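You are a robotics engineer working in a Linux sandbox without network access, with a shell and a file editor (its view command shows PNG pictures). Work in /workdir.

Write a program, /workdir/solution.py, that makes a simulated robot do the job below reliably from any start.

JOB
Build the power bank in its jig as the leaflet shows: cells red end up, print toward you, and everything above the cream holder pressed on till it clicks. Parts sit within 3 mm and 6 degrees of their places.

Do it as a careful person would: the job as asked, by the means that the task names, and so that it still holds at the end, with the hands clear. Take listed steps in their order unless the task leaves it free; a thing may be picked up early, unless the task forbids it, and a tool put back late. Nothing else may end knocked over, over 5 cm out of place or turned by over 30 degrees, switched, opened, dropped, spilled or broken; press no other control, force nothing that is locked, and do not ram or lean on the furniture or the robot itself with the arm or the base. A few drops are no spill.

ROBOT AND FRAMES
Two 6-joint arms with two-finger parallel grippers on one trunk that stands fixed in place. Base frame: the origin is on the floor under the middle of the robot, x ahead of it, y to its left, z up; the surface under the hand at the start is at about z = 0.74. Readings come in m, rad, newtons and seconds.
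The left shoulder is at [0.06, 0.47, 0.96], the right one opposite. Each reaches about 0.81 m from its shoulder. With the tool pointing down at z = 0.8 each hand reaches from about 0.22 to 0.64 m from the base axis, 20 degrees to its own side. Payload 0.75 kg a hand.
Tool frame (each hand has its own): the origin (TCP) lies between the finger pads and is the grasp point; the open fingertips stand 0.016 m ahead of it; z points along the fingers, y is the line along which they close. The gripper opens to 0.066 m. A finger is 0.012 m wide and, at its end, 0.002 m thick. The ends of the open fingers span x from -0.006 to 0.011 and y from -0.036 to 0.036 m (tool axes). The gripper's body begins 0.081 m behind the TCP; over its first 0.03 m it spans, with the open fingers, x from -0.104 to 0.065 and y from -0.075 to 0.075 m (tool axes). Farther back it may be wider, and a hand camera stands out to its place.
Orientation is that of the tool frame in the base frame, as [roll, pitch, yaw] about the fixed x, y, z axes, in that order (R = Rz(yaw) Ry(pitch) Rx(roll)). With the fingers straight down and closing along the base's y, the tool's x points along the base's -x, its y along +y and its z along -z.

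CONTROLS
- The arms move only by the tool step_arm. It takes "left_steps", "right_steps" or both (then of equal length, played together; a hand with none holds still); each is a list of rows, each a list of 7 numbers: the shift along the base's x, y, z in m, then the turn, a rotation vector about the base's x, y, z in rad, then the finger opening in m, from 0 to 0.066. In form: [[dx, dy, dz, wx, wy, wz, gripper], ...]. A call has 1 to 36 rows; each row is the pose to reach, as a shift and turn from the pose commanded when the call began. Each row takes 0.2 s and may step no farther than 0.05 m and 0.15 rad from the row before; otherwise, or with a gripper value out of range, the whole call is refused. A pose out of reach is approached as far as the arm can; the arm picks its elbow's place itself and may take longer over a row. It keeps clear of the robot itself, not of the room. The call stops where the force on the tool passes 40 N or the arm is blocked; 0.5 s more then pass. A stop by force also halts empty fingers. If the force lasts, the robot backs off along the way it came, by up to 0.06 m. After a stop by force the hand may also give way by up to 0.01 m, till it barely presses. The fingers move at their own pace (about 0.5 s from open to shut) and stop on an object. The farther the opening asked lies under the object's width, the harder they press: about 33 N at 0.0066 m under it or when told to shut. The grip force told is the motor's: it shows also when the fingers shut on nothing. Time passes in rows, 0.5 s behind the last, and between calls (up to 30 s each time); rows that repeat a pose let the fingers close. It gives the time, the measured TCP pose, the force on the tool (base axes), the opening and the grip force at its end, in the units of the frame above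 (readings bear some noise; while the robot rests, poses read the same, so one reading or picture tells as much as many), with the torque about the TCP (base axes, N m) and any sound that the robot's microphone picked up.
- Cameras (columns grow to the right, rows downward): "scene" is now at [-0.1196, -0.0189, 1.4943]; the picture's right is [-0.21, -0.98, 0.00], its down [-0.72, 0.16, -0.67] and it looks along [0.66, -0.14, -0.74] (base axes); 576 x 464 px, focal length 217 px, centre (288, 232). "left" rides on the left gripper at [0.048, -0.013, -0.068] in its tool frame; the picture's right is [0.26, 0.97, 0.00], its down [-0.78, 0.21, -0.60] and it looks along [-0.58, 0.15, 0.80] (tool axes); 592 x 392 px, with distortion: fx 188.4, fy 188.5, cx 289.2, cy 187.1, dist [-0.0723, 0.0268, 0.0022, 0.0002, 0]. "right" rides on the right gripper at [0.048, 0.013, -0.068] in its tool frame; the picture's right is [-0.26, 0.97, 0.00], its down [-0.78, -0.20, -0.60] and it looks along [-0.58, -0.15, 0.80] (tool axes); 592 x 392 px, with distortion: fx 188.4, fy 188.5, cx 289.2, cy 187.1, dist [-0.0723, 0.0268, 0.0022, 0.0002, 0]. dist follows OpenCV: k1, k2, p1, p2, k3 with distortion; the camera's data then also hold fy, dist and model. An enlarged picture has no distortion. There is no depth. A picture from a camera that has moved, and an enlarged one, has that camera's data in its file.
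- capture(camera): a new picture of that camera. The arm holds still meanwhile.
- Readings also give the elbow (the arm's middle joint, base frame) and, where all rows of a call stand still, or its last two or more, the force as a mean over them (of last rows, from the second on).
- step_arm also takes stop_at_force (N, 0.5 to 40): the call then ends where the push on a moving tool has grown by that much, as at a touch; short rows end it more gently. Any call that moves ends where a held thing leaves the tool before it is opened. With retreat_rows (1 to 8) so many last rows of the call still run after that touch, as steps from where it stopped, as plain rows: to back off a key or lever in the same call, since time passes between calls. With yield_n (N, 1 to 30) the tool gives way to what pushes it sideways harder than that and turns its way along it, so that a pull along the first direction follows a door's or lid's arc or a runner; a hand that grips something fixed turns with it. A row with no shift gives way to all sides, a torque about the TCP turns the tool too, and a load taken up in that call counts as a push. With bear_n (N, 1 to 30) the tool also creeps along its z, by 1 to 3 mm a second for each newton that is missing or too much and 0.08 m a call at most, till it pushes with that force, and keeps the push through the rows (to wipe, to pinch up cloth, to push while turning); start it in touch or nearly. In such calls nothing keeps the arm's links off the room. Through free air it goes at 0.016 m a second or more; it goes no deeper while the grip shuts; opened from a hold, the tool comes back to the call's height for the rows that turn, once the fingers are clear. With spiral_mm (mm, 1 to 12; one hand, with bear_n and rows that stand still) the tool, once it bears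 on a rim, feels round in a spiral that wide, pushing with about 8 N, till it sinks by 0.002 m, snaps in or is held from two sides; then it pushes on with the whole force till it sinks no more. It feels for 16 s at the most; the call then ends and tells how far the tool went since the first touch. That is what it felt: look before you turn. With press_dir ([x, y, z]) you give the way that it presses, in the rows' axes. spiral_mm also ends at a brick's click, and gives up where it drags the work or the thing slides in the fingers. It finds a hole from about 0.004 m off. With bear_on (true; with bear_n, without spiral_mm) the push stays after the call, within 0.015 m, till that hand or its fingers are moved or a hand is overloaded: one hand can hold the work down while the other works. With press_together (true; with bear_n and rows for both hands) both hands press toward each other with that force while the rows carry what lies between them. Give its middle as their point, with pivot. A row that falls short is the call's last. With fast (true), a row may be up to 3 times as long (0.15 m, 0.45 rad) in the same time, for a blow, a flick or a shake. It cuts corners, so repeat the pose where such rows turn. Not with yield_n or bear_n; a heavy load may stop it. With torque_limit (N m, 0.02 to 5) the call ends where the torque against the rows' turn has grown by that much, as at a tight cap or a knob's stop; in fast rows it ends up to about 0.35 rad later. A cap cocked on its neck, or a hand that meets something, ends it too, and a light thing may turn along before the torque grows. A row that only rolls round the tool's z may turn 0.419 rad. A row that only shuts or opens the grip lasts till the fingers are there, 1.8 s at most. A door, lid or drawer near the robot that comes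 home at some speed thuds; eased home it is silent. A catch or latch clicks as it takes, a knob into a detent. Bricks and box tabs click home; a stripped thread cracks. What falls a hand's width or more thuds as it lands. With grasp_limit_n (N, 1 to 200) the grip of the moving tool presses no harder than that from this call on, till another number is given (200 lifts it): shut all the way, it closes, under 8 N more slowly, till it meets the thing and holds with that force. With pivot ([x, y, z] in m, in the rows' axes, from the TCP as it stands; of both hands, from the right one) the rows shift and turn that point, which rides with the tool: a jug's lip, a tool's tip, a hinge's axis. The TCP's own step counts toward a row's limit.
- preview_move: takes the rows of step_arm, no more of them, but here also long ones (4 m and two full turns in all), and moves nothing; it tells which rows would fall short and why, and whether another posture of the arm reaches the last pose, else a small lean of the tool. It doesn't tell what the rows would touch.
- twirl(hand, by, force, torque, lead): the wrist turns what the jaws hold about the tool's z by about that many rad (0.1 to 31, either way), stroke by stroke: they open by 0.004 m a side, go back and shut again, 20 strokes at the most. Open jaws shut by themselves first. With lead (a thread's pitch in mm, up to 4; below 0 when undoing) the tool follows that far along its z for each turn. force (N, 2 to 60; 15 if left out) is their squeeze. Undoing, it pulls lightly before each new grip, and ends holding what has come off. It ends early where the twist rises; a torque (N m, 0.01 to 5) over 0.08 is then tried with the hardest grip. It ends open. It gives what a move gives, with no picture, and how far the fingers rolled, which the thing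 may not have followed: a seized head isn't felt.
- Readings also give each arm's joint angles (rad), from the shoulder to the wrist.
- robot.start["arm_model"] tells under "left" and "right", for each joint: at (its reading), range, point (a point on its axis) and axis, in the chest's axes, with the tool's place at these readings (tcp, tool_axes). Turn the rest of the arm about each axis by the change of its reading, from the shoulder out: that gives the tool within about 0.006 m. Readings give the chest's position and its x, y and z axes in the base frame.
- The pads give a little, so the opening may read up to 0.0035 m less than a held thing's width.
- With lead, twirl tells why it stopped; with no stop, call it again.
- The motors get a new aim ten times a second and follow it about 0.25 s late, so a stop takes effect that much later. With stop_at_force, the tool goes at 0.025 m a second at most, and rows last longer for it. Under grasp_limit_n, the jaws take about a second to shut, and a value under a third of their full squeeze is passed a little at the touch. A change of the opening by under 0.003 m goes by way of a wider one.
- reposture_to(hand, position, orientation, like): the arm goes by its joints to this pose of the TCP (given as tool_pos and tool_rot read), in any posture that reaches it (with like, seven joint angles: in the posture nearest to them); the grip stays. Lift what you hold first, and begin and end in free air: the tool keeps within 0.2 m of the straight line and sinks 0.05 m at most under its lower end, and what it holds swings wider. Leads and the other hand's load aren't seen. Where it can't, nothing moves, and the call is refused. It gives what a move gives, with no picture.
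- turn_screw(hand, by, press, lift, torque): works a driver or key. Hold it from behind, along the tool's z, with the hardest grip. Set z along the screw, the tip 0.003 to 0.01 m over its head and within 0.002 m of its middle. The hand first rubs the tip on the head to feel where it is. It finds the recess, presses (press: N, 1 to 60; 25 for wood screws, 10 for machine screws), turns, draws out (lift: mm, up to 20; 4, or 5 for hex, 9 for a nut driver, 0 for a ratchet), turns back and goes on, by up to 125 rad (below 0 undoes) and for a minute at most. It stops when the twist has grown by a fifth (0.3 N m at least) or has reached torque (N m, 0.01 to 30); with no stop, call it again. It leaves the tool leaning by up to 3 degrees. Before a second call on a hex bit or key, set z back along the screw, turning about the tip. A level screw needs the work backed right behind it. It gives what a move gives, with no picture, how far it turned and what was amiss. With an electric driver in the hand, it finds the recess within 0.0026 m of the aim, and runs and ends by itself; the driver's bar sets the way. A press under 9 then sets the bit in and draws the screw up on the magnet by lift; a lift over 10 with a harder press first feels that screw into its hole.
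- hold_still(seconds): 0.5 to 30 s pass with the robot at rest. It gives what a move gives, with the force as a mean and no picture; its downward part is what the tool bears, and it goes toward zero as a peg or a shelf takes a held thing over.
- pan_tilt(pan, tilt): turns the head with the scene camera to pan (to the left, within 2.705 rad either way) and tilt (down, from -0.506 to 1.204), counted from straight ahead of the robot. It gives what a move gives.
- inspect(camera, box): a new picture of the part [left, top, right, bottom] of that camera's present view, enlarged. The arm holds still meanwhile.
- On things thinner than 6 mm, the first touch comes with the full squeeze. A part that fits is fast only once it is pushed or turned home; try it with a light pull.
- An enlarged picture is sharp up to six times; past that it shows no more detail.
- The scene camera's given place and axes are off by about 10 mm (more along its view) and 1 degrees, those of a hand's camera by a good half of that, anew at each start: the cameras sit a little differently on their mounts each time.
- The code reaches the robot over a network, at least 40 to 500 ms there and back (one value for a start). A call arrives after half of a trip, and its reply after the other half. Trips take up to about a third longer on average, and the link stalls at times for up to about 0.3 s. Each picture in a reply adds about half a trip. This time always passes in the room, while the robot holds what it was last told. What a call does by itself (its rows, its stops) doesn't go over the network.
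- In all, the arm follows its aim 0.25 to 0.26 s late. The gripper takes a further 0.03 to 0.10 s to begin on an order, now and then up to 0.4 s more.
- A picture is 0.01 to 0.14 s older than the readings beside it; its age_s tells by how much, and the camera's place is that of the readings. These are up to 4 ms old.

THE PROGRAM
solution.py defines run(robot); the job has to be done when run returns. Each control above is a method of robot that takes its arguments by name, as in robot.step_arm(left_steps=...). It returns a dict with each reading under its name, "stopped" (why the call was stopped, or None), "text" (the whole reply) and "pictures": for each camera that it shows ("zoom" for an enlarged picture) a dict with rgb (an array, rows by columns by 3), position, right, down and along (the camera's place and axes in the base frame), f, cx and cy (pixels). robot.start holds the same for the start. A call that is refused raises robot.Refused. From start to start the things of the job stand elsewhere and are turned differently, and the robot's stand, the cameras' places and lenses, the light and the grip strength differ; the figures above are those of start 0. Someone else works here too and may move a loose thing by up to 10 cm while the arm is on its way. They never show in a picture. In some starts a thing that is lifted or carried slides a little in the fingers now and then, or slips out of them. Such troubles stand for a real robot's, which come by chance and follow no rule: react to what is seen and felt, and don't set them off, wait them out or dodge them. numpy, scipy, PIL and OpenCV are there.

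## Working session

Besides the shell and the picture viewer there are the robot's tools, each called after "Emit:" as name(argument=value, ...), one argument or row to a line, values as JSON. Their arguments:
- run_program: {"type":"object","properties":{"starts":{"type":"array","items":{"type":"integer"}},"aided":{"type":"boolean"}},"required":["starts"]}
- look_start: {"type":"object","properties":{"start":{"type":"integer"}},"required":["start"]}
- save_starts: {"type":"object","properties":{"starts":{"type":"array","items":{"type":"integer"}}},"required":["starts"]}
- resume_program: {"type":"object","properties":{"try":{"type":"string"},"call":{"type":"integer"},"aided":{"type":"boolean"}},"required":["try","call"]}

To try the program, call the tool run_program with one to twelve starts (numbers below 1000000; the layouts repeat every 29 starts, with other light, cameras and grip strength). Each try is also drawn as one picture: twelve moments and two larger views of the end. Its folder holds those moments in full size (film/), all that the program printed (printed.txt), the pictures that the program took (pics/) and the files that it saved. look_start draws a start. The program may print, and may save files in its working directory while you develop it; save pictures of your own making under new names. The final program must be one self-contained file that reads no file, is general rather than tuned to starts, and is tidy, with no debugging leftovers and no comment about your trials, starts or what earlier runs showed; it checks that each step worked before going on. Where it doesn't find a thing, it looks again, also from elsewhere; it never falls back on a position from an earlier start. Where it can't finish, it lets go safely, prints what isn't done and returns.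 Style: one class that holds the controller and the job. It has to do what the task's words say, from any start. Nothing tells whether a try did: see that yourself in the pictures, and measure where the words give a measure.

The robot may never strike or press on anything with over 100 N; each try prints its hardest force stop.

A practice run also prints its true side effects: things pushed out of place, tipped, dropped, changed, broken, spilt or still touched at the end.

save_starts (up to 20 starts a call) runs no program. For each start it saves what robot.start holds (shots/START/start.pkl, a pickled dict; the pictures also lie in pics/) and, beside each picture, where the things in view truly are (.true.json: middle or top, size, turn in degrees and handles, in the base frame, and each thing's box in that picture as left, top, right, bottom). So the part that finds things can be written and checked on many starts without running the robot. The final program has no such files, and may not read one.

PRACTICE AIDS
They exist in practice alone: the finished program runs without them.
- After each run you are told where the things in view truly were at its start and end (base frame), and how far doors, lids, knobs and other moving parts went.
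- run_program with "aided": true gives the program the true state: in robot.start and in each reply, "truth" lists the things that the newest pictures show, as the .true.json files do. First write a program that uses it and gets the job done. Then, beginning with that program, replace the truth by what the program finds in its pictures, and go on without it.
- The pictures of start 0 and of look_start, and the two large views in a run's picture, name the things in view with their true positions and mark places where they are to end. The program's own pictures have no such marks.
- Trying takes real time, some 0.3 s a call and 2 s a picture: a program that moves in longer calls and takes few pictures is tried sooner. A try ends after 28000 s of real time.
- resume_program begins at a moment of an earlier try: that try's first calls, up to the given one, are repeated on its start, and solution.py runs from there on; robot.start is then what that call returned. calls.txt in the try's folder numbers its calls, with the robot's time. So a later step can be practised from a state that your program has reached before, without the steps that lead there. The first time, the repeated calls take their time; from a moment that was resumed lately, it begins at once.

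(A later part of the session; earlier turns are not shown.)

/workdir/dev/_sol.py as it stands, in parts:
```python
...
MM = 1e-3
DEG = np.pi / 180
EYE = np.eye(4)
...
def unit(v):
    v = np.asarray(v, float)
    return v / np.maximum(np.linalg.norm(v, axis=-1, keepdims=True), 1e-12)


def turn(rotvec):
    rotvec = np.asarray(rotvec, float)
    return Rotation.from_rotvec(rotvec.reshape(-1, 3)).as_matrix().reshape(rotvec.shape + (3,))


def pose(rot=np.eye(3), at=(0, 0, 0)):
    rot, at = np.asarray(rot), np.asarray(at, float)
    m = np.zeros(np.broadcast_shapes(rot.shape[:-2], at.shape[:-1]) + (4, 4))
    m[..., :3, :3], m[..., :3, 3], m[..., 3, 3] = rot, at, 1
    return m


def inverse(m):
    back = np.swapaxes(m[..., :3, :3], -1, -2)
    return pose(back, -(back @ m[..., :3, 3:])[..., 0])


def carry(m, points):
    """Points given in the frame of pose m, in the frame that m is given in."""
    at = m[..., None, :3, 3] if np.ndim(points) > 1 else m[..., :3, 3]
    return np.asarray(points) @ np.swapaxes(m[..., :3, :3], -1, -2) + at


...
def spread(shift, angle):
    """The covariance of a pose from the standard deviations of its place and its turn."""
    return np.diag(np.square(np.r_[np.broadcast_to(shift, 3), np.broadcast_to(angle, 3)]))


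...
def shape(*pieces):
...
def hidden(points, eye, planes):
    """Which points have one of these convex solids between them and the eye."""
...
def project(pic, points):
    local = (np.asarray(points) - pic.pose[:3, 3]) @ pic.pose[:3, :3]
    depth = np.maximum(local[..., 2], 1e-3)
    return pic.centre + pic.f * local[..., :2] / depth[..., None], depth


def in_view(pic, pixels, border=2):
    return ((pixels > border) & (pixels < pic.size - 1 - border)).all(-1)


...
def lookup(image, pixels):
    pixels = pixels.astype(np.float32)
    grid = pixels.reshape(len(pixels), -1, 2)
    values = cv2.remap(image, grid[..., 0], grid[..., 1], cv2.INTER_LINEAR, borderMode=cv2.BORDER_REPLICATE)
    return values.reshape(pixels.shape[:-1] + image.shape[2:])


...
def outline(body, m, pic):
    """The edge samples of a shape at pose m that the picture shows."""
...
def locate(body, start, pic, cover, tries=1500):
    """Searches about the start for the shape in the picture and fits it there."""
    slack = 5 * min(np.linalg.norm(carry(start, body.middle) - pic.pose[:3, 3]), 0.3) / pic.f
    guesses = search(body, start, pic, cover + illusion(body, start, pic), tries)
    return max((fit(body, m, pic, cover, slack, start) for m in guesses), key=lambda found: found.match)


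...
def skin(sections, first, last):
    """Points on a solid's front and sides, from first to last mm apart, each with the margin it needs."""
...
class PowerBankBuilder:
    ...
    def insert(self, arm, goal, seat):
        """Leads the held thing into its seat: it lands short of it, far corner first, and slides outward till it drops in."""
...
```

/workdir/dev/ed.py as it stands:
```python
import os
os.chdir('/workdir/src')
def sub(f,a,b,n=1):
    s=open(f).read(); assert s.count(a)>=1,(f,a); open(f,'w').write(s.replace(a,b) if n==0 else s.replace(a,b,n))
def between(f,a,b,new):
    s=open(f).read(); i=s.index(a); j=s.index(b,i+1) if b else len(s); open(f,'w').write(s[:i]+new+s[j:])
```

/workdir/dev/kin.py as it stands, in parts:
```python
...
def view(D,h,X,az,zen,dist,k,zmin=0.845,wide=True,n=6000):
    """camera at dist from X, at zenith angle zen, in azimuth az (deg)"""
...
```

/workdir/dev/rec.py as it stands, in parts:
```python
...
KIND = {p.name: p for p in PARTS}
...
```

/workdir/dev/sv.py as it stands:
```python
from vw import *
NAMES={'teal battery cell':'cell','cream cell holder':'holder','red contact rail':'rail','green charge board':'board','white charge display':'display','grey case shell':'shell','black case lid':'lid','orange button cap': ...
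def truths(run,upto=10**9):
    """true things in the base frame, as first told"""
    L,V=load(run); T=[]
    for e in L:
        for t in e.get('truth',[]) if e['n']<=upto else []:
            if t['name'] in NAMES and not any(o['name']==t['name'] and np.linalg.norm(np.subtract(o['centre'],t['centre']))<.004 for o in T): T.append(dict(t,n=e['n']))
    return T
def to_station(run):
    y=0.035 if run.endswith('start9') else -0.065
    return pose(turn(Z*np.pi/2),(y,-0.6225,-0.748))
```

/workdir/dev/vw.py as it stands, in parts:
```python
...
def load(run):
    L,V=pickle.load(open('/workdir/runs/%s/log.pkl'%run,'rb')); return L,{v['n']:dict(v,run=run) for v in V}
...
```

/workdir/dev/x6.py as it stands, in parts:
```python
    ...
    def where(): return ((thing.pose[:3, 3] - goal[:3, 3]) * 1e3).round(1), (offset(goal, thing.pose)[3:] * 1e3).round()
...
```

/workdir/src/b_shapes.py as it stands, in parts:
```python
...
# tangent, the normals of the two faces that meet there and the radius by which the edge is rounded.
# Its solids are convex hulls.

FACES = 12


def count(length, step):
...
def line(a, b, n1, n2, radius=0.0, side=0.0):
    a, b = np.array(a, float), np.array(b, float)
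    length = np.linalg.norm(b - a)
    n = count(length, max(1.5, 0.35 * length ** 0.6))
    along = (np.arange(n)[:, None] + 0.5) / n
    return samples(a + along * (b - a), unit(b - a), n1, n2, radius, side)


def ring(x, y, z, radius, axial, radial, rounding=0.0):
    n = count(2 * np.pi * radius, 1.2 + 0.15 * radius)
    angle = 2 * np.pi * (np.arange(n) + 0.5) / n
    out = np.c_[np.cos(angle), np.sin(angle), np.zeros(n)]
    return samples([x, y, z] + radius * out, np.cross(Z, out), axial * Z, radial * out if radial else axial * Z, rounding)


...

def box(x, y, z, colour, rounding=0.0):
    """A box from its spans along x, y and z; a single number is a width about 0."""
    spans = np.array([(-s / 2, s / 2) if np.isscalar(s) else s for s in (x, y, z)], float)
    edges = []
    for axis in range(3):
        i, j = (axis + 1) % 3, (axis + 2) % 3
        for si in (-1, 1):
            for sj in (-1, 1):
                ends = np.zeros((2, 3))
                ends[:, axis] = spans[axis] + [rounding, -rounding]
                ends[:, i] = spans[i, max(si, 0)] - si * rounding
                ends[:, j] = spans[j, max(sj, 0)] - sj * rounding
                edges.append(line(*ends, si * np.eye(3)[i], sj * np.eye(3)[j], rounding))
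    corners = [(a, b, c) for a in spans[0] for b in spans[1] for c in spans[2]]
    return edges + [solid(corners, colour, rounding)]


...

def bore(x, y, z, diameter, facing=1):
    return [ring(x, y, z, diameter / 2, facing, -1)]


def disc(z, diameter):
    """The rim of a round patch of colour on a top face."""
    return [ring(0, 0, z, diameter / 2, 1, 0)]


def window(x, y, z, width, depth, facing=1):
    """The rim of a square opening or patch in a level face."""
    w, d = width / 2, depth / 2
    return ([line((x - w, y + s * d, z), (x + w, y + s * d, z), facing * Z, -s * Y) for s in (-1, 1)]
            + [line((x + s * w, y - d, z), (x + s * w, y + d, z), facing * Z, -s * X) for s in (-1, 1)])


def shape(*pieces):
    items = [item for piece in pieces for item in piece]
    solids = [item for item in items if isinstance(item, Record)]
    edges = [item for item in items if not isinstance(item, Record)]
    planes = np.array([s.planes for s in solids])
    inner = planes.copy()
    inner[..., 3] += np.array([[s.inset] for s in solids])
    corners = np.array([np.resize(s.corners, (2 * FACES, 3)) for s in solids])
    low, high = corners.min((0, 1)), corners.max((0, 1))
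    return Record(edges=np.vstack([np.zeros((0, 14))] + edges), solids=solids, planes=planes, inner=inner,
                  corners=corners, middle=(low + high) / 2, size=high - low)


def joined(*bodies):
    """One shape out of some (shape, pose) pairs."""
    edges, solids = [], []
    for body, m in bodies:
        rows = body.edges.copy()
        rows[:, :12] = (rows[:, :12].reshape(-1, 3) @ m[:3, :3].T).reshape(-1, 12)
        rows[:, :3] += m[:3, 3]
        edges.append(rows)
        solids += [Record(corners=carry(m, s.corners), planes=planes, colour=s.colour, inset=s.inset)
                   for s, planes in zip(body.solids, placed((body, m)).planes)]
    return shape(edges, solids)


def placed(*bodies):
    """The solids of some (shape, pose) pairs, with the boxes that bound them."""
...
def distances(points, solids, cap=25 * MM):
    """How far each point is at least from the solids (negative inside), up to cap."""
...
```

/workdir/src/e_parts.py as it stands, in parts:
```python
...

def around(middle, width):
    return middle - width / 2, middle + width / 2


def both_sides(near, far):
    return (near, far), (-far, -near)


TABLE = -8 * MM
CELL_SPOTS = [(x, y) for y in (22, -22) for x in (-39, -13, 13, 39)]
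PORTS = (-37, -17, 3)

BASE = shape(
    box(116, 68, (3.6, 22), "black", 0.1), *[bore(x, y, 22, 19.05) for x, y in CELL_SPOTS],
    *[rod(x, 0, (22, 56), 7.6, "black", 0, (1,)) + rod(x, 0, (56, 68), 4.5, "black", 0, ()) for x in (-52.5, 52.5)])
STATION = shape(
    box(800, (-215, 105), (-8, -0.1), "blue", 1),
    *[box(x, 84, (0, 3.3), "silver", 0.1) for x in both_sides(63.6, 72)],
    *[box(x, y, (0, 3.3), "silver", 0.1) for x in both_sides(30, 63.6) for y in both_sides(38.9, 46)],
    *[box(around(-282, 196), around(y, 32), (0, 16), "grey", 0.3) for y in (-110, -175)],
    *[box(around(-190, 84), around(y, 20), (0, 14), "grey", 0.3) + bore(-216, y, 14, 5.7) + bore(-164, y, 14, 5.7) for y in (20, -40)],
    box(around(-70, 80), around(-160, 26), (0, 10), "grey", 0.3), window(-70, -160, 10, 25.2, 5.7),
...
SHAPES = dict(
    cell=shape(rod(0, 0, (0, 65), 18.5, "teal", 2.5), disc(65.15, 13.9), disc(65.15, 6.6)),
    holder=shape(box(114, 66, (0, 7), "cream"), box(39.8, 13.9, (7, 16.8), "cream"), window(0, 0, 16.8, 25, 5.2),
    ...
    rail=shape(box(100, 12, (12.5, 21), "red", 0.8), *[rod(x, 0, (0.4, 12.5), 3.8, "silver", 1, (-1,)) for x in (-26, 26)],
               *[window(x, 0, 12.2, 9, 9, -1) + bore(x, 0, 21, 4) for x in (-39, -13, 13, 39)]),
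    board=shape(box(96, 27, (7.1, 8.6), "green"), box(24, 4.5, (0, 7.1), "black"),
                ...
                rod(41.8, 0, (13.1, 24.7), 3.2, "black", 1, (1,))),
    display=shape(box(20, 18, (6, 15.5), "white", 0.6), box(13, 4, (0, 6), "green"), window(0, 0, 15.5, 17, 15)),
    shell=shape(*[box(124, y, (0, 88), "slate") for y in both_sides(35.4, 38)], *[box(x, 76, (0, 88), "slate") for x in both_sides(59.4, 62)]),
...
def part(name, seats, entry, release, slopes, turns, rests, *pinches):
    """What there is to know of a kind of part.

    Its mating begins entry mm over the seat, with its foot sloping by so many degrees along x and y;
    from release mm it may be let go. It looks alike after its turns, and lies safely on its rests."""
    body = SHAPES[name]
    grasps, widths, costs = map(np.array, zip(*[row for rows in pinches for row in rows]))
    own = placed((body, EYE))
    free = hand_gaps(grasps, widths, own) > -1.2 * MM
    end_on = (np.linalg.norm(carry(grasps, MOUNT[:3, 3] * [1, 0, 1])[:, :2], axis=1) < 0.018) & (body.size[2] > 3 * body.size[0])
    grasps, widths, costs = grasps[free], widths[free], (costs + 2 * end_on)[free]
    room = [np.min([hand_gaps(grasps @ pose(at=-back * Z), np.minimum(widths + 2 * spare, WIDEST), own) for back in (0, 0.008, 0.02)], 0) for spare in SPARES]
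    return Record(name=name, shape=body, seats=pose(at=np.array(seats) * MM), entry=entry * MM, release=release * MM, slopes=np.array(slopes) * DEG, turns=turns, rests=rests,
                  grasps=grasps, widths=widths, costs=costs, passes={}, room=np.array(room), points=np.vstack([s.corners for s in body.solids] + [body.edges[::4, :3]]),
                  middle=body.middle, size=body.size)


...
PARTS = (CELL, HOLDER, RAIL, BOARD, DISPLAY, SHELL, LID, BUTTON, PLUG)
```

View /workdir/pics/a.png

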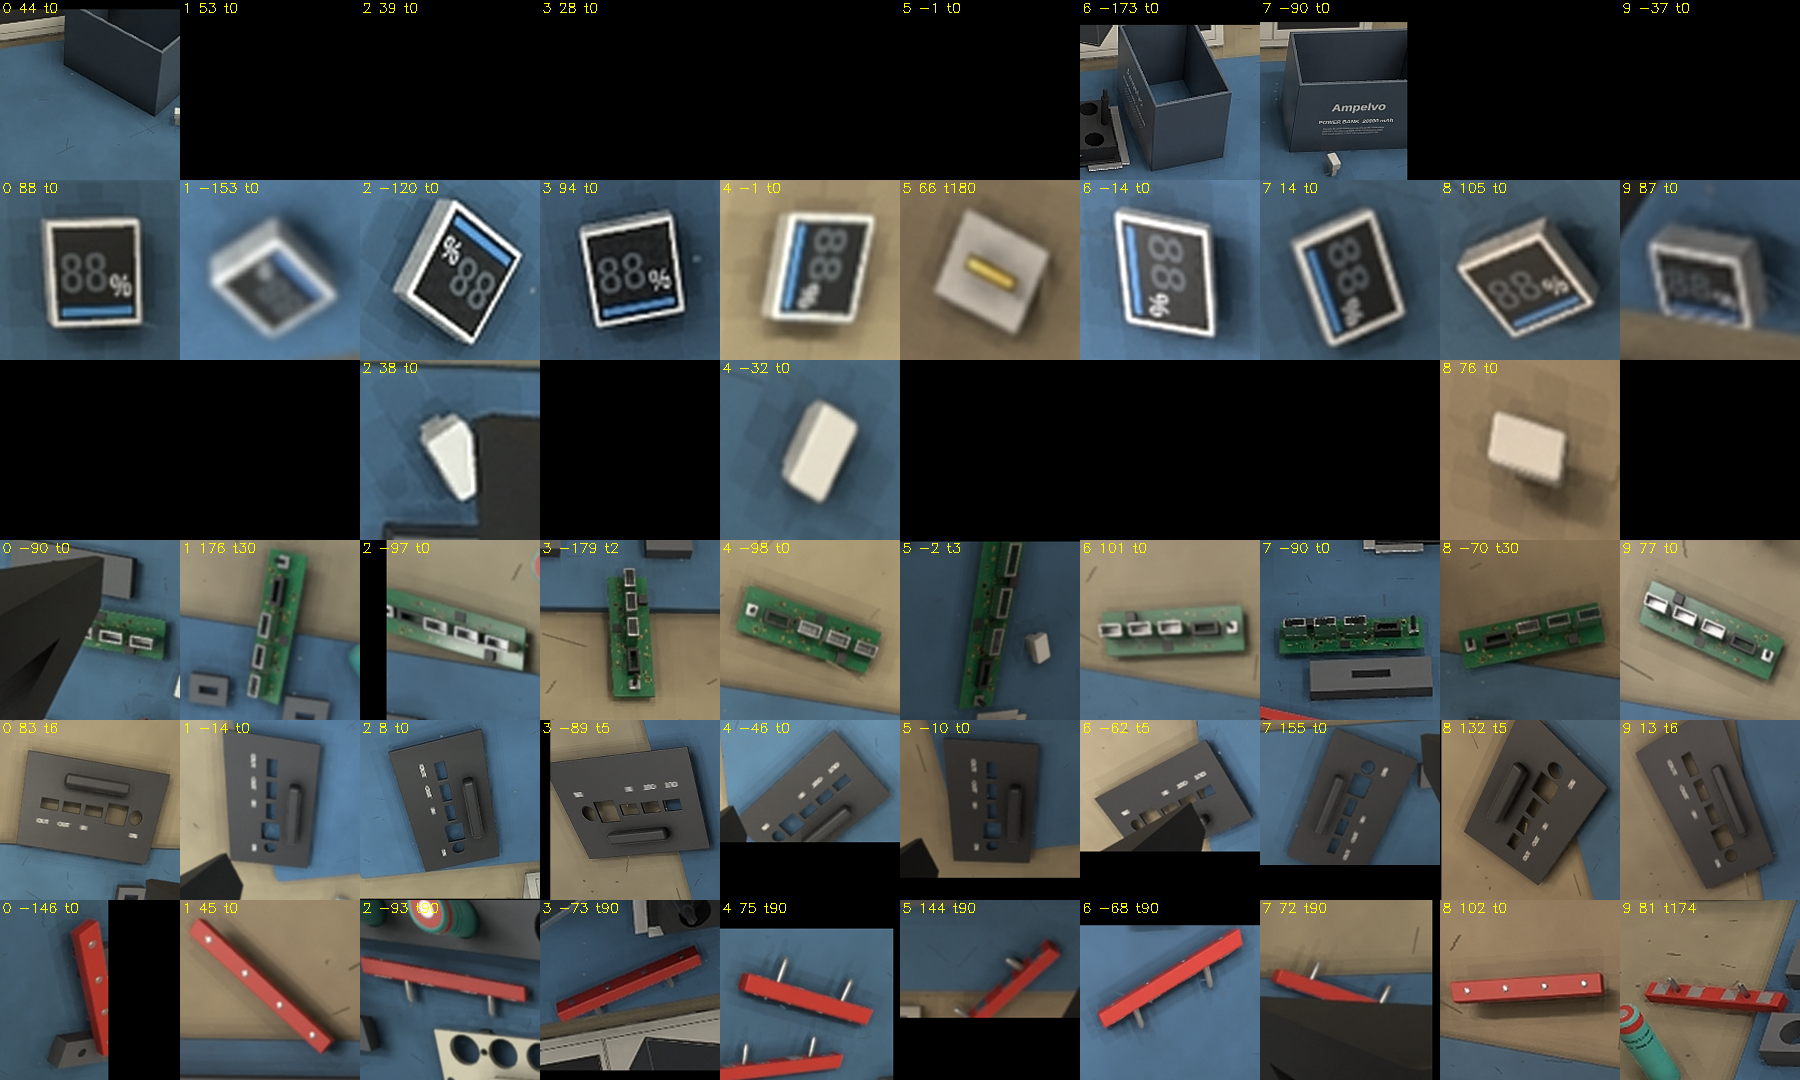

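```bash
cd /workdir/dev; export OMP_NUM_THREADS=1; cat > /tmp/t.py <<'EOF'
import sys; sys.path.insert(0,'/workdir/dev')
from sv import *
g=np.mgrid[-.5:.5:.008,-.38:.1:.008].reshape(2,-1).T; onmat=(np.abs(g[:,0])<.39)&(g[:,1]>-.205); ontab=(np.abs(g[:,0])>.42)|(g[:,1]<-.235)
P=np.c_[g,np.where(onmat,0,-.008)]
for s in range(10):
    run='025_start%d'%s; L,V=load(run)
    for cam in (None,'right','left'):
        M=[];T=[]
        for n in sorted(V):
            v=V[n]
            if v['arm']!=cam or n<6: continue
            im=cv2.imread('/workdir/runs/%s/v%04d.png'%(run,n))[...,::-1]; p=Record(pose=v['pose'],f=v['f'],centre=v['centre'],size=np.array(im.shape[1::-1])); px,d=project(p,P)
            ok=in_view(p,px)&(d>.05); ok[ok]&=~hidden(P[ok],v['pose'][:3,3],v['blockers']); c=im[px[:,1].astype(int).clip(0,im.shape[0]-1),px[:,0].astype(int).clip(0,im.shape[1]-1)]
            if (ok&onmat).sum()>200: M.append(np.median(c[ok&onmat],0))
            if (ok&ontab).sum()>200: T.append(np.median(c[ok&ontab],0))
        M=np.array(M);T=np.array(T); m=np.median(M,0); t=np.median(T,0)
        print(s,cam,m.round(),'sd l',np.log(M[:,1]).std().round(2),'uv',np.log(M[:,[0,2]]/M[:,1:2]).std(0).round(3),'| table/mat',(t/m).round(2))
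EOF
python3 /tmp/t.py
```

```text
0 None [ 66.  92. 108.] sd l 0.08 uv [0.01 0.04] | table/mat [2.27 1.49 0.97]
0 right [ 78. 104. 118.] sd l 0.09 uv [0.02 0.02] | table/mat [2.09 1.41 0.96]
0 left [ 68.  93. 103.] sd l 0.06 uv [0.02 0.03] | table/mat [2.03 1.38 0.94]
1 None [59. 76. 89.] sd l 0.07 uv [0.01 0.04] | table/mat [2.31 1.53 0.98]
1 right [ 77. 108. 132.] sd l 0.12 uv [0.08 0.05] | table/mat [2.24 1.49 1.  ]
1 left [66. 84. 97.] sd l 0.07 uv [0.03 0.04] | table/mat [2.11 1.44 0.96]
2 None [ 68.  94. 109.] sd l 0.06 uv [0.01 0.04] | table/mat [2.28 1.52 1.04]
2 right [ 75. 106. 126.] sd l 0.09 uv [0.02 0.04] | table/mat [2.12 1.43 1.  ]
2 left [ 70.  94. 106.] sd l 0.07 uv [0.03 0.04] | table/mat [2.07 1.43 0.99]
3 None [62. 84. 93.] sd l 0.08 uv [0.   0.04] | table/mat [2.39 1.57 1.08]
3 right [ 60.  85. 102.] sd l 0.11 uv [0.01 0.02] | table/mat [2.12 1.38 0.92]
3 left [63. 84. 96.] sd l 0.06 uv [0.03 0.03] | table/mat [2.13 1.44 0.97]
4 None [ 76.  95. 104.] sd l 0.05 uv [0.01 0.03] | table/mat [2.28 1.53 1.02]
4 right [ 80. 107. 120.] sd l 0.1 uv [0.02 0.04] | table/mat [2.15 1.45 0.99]
4 left [70. 88. 94.] sd l 0.05 uv [0.04 0.04] | table/mat [2.06 1.42 0.96]
5 None [58. 78. 94.] sd l 0.07 uv [0.01 0.04] | table/mat [2.34 1.51 1.  ]
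5 right [52. 71. 80.] sd l 0.09 uv [0.01 0.05] | table/mat [2.29 1.47 0.99]
5 left [57. 73. 81.] sd l 0.07 uv [0.03 0.04] | table/mat [2.12 1.42 0.95]
6 None [ 68.  94. 114.] sd l 0.09 uv [0.01 0.03] | table/mat [2.26 1.5  0.98]
6 right [ 84. 112. 138.] sd l 0.1 uv [0.02 0.02] | table/mat [2.08 1.4  0.92]
6 left [60. 81. 95.] sd l 0.08 uv [0.03 0.04] | table/mat [2.15 1.42 0.92]
7 None [61. 84. 97.] sd l 0.09 uv [0.01 0.04] | table/mat [2.36 1.55 1.04]
7 right [ 65.  87. 100.] sd l 0.19 uv [0.09 0.03] | table/mat [2.17 1.46 1.  ]
7 left [61. 84. 98.] sd l 0.08 uv [0.03 0.04] | table/mat [2.07 1.4  0.96]
8 None [73. 87. 94.] sd l 0.1 uv [0.01 0.03] | table/mat [2.12 1.4  0.91]
8 right [65. 84. 97.] sd l 0.1 uv [0.02 0.01] | table/mat [1.98 1.28 0.82]
8 left [64. 79. 87.] sd l 0.09 uv [0.03 0.03] | table/mat [2.   1.36 0.91]
9 None [ 71.  98. 118.] sd l 0.08 uv [0.01 0.04] | table/mat [2.31 1.49 0.98]
9 right [60. 80. 94.] sd l 0.09 uv [0.02 0.04] | table/mat [2.18 1.45 0.95]
9 left [ 65.  87. 103.] sd l 0.16 uv [0.05 0.05] | table/mat [2.05 1.37 0.92]
```

```bash
cd /workdir/dev; export OMP_NUM_THREADS=1; cat > /tmp/e1.py <<'EOF'
import sys; sys.path.insert(0,'/workdir/dev')
from ed import *
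# ---- shapes: paints and surface samples
sub('b_shapes.py','# Its solids are convex hulls.\n','# Its solids are convex hulls, each of one colour but for some patches.\n')
sub('b_shapes.py','''def box(x, y, z, colour, rounding=0.0):
    """A box from its spans along x, y and z; a single number is a width about 0."""
    spans = np.array([(-s / 2, s / 2) if np.isscalar(s) else s for s in (x, y, z)], float)
    edges = []
''','''def around(middle, width):
    return middle - width / 2, middle + width / 2


def both_sides(near, far):
    return (near, far), (-far, -near)


def spans_of(*spans):
    """Spans as pairs of ends; a single number is a width about 0."""
    return np.array([around(0, s) if np.isscalar(s) else s for s in spans], float)


def patch(x, y, z, colour, round_one=False):
    """A stretch of the surface that has another colour, or none because it is a hole."""
    return [Record(spans=spans_of(x, y, z) * MM, colour=colour, order=2 if round_one else np.inf)]


def box(x, y, z, colour, rounding=0.0):
    spans, edges = spans_of(x, y, z), []
''')
between('b_shapes.py','def bore(','def joined(','''def bore(x, y, z, diameter, facing=1):
    return [ring(x, y, z, diameter / 2, facing, -1)] + patch(around(x, diameter), around(y, diameter), around(z, 0.6), None, True)


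def disc(z, diameter, colour):
    """A round patch of colour on a top face."""
    return [ring(0, 0, z, diameter / 2, 1, 0)] + patch(diameter, diameter, around(z, 0.6), colour, True)


def window(x, y, z, width, depth, facing=1, colour=None):
    """A square opening, or a patch of colour, in a level face."""
    w, d = width / 2, depth / 2
    return ([line((x - w, y + s * d, z), (x + w, y + s * d, z), facing * Z, -s * Y) for s in (-1, 1)]
            + [line((x + s * w, y - d, z), (x + s * w, y + d, z), facing * Z, -s * X) for s in (-1, 1)]
            + patch(around(x, width), around(y, depth), around(z, 0.8), colour))


def shape(*pieces):
    items = [item for piece in pieces for item in piece]
    solids, patches = ([item for item in items if hasattr(item, key)] for key in ("planes", "spans"))
    edges = [item for item in items if isinstance(item, np.ndarray)]
    planes = np.array([s.planes for s in solids])
    inner = planes.copy()
    inner[..., 3] += np.array([[s.inset] for s in solids])
    corners = np.array([np.resize(s.corners, (2 * FACES, 3)) for s in solids])
    low, high = corners.min((0, 1)), corners.max((0, 1))
    return Record(edges=np.vstack([np.zeros((0, 14))] + edges), solids=solids, patches=patches, planes=planes, inner=inner,
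                  corners=corners, middle=(low + high) / 2, size=high - low)


def surface(body, n):
    """About n points spread over a shape's surface, with their normals and colours and the area that each stands for."""
    hulls = [ConvexHull(s.corners) for s in body.solids]
    triangles = np.vstack([hull.points[hull.simplices] for hull in hulls])
    normals = np.vstack([hull.equations[:, :3] for hull in hulls])
    colours = np.array([s.colour for s, hull in zip(body.solids, hulls) for _ in hull.simplices], object)
    areas = np.cumsum(np.linalg.norm(np.cross(*np.moveaxis(triangles[:, 1:] - triangles[:, :1], 1, 0)), axis=1) / 2)
    which = np.searchsorted(areas, (np.arange(n) + 0.5) / n * areas[-1])
    shares = np.outer(np.arange(n), [0.7548776662, 0.5698402910]) % 1
    shares = np.where(shares.sum(1, keepdims=True) > 1, 1 - shares, shares)
    points = (np.c_[1 - shares.sum(1), shares][:, None] @ triangles[which])[:, 0]
    normals, colours = normals[which], colours[which]
    for each in body.patches:
        where = np.abs(points - each.spans.mean(1)) / np.ptp(each.spans, axis=1) * 2
        colours[(np.linalg.norm(where[:, :2], each.order, axis=1) < 1) & (where[:, 2] < 1)] = each.colour
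    keep = (distances(points + 0.2 * MM * normals, placed((body, EYE))) > 0) & colours.astype(bool)
    return Record(points=points[keep], normals=normals[keep], colours=np.array([COLOURS.index(c) for c in colours[keep]]), area=areas[-1] / n)


''')
sub('b_shapes.py','FACES = 12\n','FACES = 12\nCOLOURS = ("mat", "table", "grey", "black", "slate", "silver", "white", "cream", "teal", "red", "green", "orange", "gold", "azure")\n')
between('e_parts.py','def around(','TABLE =','')
sub('e_parts.py','"blue", 1','"mat", 1')
sub('e_parts.py','disc(65.15, 13.9), disc(65.15, 6.6))','patch(20, 20, (55.5, 61.5), "red"), disc(65.15, 13.9, "red"), disc(65.15, 6.6, "silver"), patch(14, 14, 1, None, True))')
sub('e_parts.py','box(13, 4, (0, 6), "green"), window(0, 0, 15.5, 17, 15))','box(13, 4, (0, 6), "gold"), window(0, 0, 15.5, 17, 15, 1, "black"),\n                  patch(15, (-6.8, -4.6), (15, 16), "azure"))')
sub('e_parts.py','window(x, 0, 12.2, 9, 9, -1)','window(x, 0, 12.2, 9, 9, -1, "silver")')
sub('e_parts.py','middle=body.middle, size=body.size)','middle=body.middle, size=body.size, skin=surface(body, 500))')
EOF
python3 /tmp/e1.py; cat > col1.py <<'EOF'
from sv import *
def shown(skin,body,m,pic):
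    eye=carry(inverse(m),pic.pose[:3,3]); cos=(unit(eye-skin.points)*skin.normals).sum(1); P=carry(m,skin.points); px,d=project(pic,P)
    i=np.flatnonzero((cos>.25)&in_view(pic,px)); i=i[~hidden(skin.points[i]+.2*MM*skin.normals[i],eye,body.inner)]; i=i[~hidden(P[i]+.3*MM*Z,pic.pose[:3,3],pic.blockers)]
    return i,px[i],cos[i]
g=np.mgrid[-.5:.5:.012,-.38:.1:.012].reshape(2,-1).T; onmat=(np.abs(g[:,0])<.39)&(g[:,1]>-.205); ontab=(np.abs(g[:,0])>.42)|(g[:,1]<-.235)
G=np.c_[g,np.where(onmat,0,-.008)]
data={c:[] for c in COLOURS}; SK={p.name:surface(p.shape,1500) for p in PARTS}; SS=surface(shape(STATION.solids[1:],STATION.patches),6000)
for s in range(10):
    run='025_start%d'%s; L,V=load(run); ns=sorted(V)[-11:]; T=truths(run,49); things=[]
    for t in T:
        if t['tilt']==0: part=KIND[NAMES[t['name']]]; things.append((part,to_station(run)@pose(turn(Z*t['yaw']*DEG),t['centre'])@pose(at=-part.middle)))
    pics=[view(V[n]) for n in ns]; gain={}
    for cam in (None,'right','left'):
        c=[]
        for n,p in zip(ns,pics):
            if V[n]['arm']==cam:
                px,d=project(p,G); ok=in_view(p,px)&onmat; ok[ok]&=~hidden(G[ok],p.pose[:3,3],p.blockers); c.append(lookup(p.smooth,px[ok]))
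        gain[cam]=np.array([66,90,105])/np.median(np.vstack(c),0)
    for n,p in zip(ns,pics):
        k=gain[V[n]['arm']]; hands=p.blockers; allb=placed(*[(a.shape,m) for a,m in things]).planes
        p.blockers=np.vstack([hands,allb,placed((STATION,EYE)).planes[1:]])
        px,d=project(p,G); ok=in_view(p,px); ok[ok]&=~hidden(G[ok]+MM*Z,p.pose[:3,3],p.blockers)
        for name,mask in (('mat',onmat),('table',ontab)):
            if (ok&mask).any(): data[name].append(lookup(p.smooth,px[ok&mask])*k)
        p.blockers=np.vstack([hands,allb]); i,px,cos=shown(SS,STATION,EYE,p)
        if len(i):
          for c in set(SS.colours[i]): data[COLOURS[c]].append(lookup(p.smooth,px[SS.colours[i]==c])[::3]*k)
        for j,(part,m) in enumerate(things):
            p.blockers=np.vstack([hands,placed(*[(a.shape,mm) for jj,(a,mm) in enumerate(things) if jj!=j]).planes,placed((STATION,EYE)).planes[1:]])
            if len(outline(part.shape,m,p).index)<20: continue
            f=locate(part.shape,m,p,spread(2*MM,.02),400)
            if f.match<.65: continue
            sk=SK[part.name]; i,px,cos=shown(sk,part.shape,f.seems,p)
            if len(i):
              for c in set(sk.colours[i]): data[COLOURS[c]].append(lookup(p.smooth,px[sk.colours[i]==c])*k)
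data={c:np.vstack(v) for c,v in data.items() if v}; pickle.dump(data,open('/workdir/dev/colours1.pkl','wb'))
for c,v in data.items(): print(c,len(v),np.percentile(v,[10,50,90],axis=0).round().tolist())
im=np.full((900,1800,3),255,np.uint8)
for c,v in data.items():
    v=v[np.random.permutation(len(v))[:1500]]; lg=np.log(v+8); u=lg[:,0]-lg[:,1]; w=lg[:,2]-lg[:,1]; l=lg.mean(1); col=np.median(v,0)[::-1].clip(0,215).tolist()
    for a,b,e in zip(u,w,l): cv2.circle(im,(int(400+a*330),int(400-b*450)),1,col,-1); cv2.circle(im,(int(1400+(b-a)*300),int(900-(e-2.8)*300)),1,col,-1)
cv2.imwrite('/workdir/pics/a.png',im)
EOF
rm -f ../pics/a.png; time python3 col1.py
```

```text
mat 37883 [[51.0, 70.0, 82.0], [67.0, 94.0, 113.0], [78.0, 109.0, 131.0]]
table 37928 [[124.0, 114.0, 87.0], [145.0, 133.0, 103.0], [165.0, 152.0, 120.0]]
grey 17524 [[37.0, 40.0, 41.0], [72.0, 76.0, 75.0], [91.0, 93.0, 93.0]]
black 14159 [[30.0, 32.0, 30.0], [58.0, 59.0, 57.0], [87.0, 89.0, 88.0]]
slate 12383 [[18.0, 25.0, 30.0], [40.0, 48.0, 54.0], [63.0, 75.0, 83.0]]
silver 4558 [[84.0, 85.0, 82.0], [141.0, 119.0, 112.0], [191.0, 179.0, 174.0]]
white 9948 [[72.0, 78.0, 79.0], [123.0, 127.0, 124.0], [178.0, 180.0, 173.0]]
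cream 11085 [[119.0, 115.0, 97.0], [183.0, 178.0, 154.0], [203.0, 198.0, 172.0]]
teal 76286 [[34.0, 68.0, 61.0], [53.0, 100.0, 90.0], [101.0, 126.0, 114.0]]
red 24894 [[87.0, 43.0, 36.0], [142.0, 67.0, 58.0], [177.0, 96.0, 87.0]]
green 1418 [[33.0, 61.0, 39.0], [71.0, 94.0, 75.0], [140.0, 158.0, 142.0]]
orange 12736 [[75.0, 39.0, 13.0], [139.0, 75.0, 37.0], [220.0, 122.0, 65.0]]
gold 90 [[39.0, 49.0, 53.0], [68.0, 75.0, 76.0], [118.0, 120.0, 112.0]]
azure 860 [[45.0, 59.0, 70.0], [73.0, 94.0, 111.0], [102.0, 126.0, 151.0]]
real	0m13.362s
user	0m12.954s
sys	0m0.328s
```

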